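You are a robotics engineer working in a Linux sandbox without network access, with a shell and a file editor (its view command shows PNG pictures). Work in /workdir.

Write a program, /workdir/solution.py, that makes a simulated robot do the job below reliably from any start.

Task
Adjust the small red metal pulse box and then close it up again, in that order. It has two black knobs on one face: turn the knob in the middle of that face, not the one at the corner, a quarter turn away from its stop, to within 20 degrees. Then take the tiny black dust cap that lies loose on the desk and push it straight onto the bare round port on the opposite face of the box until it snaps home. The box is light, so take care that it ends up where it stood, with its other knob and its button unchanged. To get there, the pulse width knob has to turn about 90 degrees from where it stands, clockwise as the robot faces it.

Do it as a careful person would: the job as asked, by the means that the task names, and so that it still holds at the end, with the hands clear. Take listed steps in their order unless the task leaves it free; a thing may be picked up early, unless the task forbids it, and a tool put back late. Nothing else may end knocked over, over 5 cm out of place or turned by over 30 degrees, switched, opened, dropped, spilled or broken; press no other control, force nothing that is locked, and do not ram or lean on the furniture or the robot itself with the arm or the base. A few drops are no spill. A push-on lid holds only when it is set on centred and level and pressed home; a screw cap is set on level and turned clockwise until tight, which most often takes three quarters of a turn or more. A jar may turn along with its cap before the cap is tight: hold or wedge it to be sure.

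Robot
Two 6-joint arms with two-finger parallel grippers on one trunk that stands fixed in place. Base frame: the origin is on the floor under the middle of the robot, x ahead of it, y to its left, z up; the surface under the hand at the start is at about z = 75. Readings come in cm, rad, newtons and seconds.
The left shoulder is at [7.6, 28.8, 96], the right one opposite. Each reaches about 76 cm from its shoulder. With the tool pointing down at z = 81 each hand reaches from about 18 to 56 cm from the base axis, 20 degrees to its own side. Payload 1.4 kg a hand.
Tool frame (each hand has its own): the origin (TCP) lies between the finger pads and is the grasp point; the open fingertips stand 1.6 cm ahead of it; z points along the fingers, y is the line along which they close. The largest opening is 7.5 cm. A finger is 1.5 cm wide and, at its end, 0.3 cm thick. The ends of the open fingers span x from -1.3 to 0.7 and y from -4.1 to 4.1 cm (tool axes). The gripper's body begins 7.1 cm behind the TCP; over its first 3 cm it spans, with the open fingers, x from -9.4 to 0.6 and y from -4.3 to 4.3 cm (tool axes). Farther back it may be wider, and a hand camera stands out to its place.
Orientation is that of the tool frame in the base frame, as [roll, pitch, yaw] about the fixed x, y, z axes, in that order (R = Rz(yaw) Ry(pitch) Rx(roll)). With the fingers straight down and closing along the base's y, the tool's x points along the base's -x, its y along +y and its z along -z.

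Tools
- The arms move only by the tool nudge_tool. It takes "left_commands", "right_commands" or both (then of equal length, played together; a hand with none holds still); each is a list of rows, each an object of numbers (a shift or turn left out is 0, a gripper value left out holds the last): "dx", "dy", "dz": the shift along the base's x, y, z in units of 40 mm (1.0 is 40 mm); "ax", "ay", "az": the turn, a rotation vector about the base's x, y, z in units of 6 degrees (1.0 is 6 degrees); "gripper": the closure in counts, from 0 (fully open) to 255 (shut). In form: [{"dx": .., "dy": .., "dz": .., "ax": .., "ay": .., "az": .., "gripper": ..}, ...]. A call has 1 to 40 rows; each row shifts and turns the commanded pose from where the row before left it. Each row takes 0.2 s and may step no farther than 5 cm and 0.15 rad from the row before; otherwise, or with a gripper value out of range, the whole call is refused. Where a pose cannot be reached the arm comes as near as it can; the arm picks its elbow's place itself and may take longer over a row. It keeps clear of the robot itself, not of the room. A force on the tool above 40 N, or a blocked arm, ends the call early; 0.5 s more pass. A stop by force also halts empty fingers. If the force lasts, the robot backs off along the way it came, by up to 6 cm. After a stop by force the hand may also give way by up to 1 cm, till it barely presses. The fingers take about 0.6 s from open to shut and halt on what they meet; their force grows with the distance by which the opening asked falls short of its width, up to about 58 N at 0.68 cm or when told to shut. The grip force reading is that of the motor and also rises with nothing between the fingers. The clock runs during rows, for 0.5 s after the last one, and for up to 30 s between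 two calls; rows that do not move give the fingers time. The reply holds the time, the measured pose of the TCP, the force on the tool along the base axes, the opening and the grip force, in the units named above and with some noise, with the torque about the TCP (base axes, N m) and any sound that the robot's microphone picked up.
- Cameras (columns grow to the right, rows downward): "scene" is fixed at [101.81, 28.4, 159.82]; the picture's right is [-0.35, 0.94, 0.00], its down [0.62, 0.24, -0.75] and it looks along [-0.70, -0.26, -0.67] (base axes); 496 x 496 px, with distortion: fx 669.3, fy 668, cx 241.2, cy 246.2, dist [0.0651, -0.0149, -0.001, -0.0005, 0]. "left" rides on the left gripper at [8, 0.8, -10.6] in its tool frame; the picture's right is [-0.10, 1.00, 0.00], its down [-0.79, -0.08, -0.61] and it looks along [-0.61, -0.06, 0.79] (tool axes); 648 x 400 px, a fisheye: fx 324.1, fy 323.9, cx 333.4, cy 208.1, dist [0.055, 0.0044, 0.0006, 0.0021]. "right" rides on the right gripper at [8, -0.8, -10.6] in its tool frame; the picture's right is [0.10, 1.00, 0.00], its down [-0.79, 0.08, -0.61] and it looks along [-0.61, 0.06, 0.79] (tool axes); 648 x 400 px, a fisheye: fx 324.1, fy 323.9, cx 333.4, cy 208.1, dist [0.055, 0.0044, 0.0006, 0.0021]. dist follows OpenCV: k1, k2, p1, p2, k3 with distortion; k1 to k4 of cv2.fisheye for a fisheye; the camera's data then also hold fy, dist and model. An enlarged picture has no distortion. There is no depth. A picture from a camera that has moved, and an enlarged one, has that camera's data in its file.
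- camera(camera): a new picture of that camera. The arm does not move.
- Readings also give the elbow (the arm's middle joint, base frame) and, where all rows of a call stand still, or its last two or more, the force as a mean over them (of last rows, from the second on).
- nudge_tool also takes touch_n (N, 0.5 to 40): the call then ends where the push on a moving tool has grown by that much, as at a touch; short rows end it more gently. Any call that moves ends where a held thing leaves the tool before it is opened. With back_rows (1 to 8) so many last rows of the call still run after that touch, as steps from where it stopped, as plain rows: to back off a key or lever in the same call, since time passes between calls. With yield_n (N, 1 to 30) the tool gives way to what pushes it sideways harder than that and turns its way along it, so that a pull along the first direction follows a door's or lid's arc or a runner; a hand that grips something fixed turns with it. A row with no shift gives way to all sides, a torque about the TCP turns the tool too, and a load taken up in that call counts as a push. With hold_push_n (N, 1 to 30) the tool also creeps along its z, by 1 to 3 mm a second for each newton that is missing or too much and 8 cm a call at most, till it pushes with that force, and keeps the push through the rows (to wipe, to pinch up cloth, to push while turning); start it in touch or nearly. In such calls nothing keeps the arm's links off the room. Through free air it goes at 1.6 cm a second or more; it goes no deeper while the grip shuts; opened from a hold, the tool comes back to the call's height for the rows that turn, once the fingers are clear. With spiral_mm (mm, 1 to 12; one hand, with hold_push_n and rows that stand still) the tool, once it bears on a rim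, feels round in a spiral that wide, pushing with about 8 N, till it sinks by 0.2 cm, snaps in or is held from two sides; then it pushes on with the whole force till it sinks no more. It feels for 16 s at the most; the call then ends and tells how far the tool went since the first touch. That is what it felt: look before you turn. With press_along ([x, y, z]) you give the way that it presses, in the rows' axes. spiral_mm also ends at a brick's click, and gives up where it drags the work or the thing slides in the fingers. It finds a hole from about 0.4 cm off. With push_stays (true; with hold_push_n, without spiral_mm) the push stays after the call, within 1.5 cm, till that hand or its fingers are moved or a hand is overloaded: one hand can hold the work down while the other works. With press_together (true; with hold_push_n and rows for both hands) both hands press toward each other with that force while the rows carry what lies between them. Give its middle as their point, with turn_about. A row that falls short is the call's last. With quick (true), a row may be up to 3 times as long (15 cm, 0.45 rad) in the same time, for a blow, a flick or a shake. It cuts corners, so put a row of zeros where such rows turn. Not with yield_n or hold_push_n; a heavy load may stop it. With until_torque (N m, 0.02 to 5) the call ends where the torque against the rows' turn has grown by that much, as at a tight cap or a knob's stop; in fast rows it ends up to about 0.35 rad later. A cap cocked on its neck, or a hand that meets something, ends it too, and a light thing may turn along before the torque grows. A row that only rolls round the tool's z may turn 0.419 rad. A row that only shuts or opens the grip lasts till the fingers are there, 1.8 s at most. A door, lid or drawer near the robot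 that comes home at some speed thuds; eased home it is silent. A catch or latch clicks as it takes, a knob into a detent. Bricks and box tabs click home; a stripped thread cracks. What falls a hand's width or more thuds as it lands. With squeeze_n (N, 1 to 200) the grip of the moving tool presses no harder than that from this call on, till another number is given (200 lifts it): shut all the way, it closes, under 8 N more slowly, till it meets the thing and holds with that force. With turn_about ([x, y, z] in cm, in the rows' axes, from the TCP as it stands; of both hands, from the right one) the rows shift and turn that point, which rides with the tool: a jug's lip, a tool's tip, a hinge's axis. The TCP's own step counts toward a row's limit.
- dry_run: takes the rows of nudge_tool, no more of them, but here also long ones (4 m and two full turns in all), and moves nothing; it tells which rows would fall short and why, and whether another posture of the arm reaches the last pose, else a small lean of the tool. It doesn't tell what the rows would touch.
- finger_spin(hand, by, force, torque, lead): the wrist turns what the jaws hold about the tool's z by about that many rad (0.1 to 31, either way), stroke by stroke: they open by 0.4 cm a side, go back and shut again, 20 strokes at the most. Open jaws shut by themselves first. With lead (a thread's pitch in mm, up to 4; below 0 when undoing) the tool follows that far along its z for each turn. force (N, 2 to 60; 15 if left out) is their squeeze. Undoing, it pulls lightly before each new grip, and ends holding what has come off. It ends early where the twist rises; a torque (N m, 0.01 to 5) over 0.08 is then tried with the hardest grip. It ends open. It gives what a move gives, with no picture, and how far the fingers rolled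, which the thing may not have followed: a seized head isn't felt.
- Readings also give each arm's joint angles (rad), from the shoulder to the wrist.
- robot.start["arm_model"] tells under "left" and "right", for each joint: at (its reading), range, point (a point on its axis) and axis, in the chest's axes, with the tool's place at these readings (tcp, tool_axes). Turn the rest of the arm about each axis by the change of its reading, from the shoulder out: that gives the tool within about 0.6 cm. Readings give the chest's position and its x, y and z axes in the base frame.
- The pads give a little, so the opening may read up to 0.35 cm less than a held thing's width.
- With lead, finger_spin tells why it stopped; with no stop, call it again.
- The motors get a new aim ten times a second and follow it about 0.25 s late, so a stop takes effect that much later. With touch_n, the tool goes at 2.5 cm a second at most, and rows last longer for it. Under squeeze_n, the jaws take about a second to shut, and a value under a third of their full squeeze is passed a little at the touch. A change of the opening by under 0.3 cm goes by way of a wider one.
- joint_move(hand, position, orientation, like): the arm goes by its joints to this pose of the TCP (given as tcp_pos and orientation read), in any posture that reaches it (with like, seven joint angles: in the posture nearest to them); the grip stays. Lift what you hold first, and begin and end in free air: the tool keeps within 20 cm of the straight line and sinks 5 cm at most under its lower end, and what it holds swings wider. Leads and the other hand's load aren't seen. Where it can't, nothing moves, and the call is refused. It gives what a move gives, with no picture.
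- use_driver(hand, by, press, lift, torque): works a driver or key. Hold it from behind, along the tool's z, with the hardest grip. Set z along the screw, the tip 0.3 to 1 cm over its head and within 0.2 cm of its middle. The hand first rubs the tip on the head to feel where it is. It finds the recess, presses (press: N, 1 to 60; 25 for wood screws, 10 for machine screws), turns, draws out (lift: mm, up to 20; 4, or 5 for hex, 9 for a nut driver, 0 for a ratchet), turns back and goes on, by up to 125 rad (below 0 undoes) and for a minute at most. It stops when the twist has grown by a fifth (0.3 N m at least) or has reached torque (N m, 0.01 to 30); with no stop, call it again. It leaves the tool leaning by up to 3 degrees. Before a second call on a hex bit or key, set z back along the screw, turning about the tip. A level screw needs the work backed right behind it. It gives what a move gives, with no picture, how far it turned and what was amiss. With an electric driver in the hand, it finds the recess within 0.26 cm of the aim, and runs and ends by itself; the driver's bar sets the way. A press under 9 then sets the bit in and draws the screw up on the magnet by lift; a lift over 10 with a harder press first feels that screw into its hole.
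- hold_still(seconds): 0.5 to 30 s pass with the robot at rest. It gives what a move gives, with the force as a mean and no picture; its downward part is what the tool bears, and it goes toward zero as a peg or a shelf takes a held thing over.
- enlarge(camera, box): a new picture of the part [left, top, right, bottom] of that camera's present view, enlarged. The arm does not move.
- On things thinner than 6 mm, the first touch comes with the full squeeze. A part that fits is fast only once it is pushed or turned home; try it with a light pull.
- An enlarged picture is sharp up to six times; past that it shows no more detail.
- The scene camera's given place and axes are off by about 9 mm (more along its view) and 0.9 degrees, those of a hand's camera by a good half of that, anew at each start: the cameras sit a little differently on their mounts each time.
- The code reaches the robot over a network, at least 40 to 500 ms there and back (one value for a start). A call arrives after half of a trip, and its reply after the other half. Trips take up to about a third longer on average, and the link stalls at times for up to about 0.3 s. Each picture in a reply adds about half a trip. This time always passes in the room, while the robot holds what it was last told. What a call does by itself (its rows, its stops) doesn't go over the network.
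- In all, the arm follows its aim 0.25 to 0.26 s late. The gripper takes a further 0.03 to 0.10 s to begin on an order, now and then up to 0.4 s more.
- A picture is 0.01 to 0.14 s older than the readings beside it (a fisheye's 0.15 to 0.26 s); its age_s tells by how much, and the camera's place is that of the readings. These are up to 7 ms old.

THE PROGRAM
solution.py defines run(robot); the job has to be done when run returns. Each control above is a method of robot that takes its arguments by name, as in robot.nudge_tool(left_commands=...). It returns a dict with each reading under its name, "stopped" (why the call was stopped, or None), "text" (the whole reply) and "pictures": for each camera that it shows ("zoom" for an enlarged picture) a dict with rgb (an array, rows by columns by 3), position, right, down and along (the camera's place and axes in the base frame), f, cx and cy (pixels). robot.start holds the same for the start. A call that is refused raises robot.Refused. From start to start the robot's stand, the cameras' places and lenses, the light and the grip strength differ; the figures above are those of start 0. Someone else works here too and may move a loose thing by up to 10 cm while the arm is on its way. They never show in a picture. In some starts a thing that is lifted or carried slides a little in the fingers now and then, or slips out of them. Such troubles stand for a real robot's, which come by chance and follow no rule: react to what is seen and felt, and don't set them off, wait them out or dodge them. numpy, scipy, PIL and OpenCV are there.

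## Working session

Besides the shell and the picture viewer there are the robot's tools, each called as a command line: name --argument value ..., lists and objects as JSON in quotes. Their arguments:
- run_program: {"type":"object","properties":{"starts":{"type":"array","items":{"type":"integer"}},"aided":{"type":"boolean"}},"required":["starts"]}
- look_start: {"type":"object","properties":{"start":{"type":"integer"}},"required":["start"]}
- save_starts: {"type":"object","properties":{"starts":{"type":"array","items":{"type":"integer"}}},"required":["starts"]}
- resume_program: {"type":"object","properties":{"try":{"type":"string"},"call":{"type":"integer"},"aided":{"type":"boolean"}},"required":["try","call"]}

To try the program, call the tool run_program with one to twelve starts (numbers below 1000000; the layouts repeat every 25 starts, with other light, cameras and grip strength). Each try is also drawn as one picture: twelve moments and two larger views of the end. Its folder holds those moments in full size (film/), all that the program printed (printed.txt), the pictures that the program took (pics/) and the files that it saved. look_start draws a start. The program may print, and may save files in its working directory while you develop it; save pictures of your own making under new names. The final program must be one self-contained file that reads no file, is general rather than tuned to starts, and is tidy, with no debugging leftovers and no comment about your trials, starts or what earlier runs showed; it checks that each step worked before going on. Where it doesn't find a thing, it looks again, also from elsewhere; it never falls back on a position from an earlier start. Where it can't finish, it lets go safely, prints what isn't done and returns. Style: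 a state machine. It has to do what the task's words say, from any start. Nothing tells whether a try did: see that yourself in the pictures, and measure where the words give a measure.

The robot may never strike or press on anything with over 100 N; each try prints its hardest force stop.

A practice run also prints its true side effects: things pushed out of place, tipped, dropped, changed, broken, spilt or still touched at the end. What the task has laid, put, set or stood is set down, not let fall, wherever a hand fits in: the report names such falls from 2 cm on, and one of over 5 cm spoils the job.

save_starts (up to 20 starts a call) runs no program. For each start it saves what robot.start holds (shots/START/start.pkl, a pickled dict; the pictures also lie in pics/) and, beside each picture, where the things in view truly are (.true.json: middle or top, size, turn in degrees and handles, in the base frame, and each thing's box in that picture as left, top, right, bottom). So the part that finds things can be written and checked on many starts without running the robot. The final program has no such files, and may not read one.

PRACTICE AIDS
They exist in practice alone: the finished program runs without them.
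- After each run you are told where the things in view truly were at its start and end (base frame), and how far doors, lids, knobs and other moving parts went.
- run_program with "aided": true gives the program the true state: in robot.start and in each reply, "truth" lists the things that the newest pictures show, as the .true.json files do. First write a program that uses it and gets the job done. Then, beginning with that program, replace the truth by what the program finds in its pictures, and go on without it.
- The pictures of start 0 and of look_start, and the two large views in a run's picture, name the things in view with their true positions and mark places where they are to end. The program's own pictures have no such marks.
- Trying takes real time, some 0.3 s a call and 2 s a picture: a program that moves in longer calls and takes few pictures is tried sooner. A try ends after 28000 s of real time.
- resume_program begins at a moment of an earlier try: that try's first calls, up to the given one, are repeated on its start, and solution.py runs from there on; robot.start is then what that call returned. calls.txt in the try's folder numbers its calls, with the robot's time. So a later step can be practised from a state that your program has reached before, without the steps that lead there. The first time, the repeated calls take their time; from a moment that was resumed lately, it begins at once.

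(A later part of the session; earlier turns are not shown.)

View /workdir/runs/029_start201/film.png

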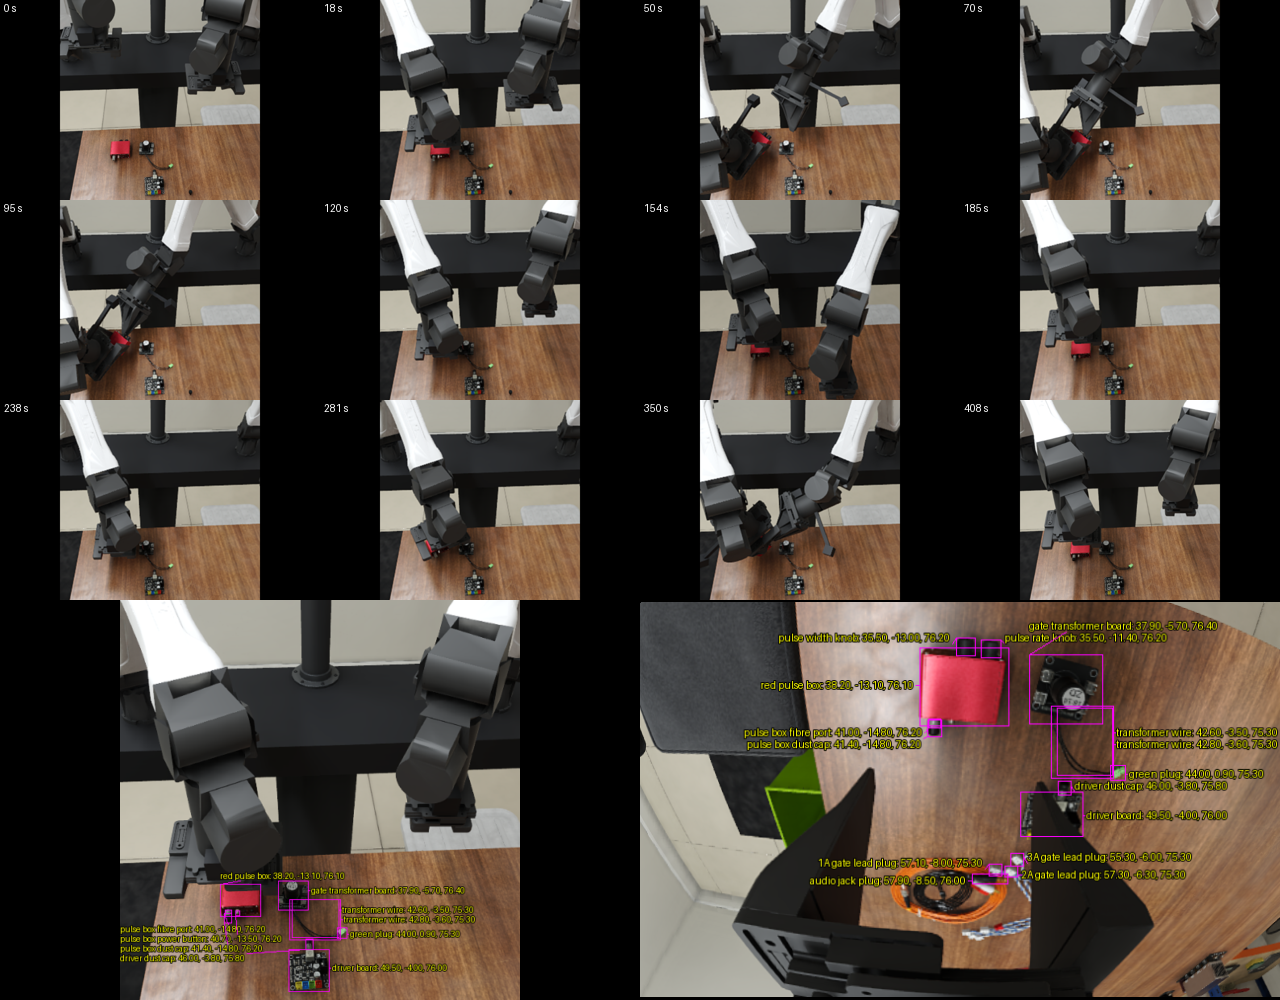

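View /tmp/last.png

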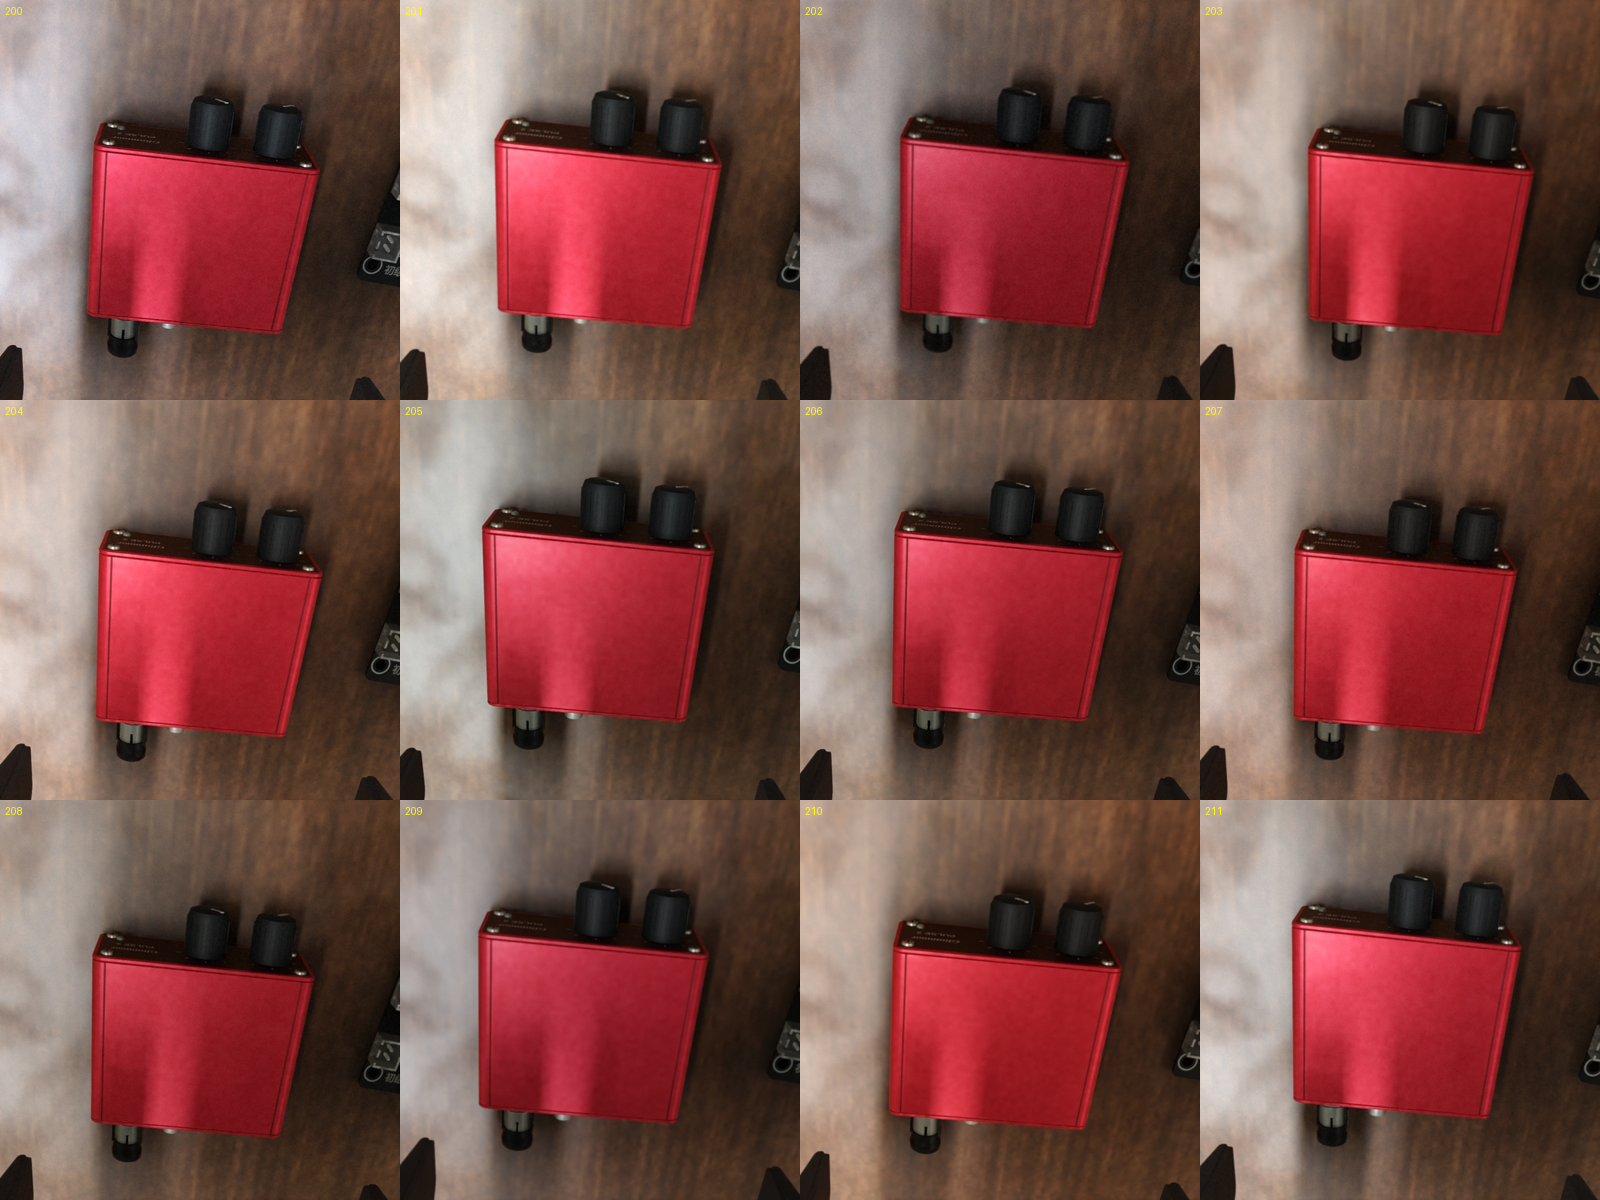

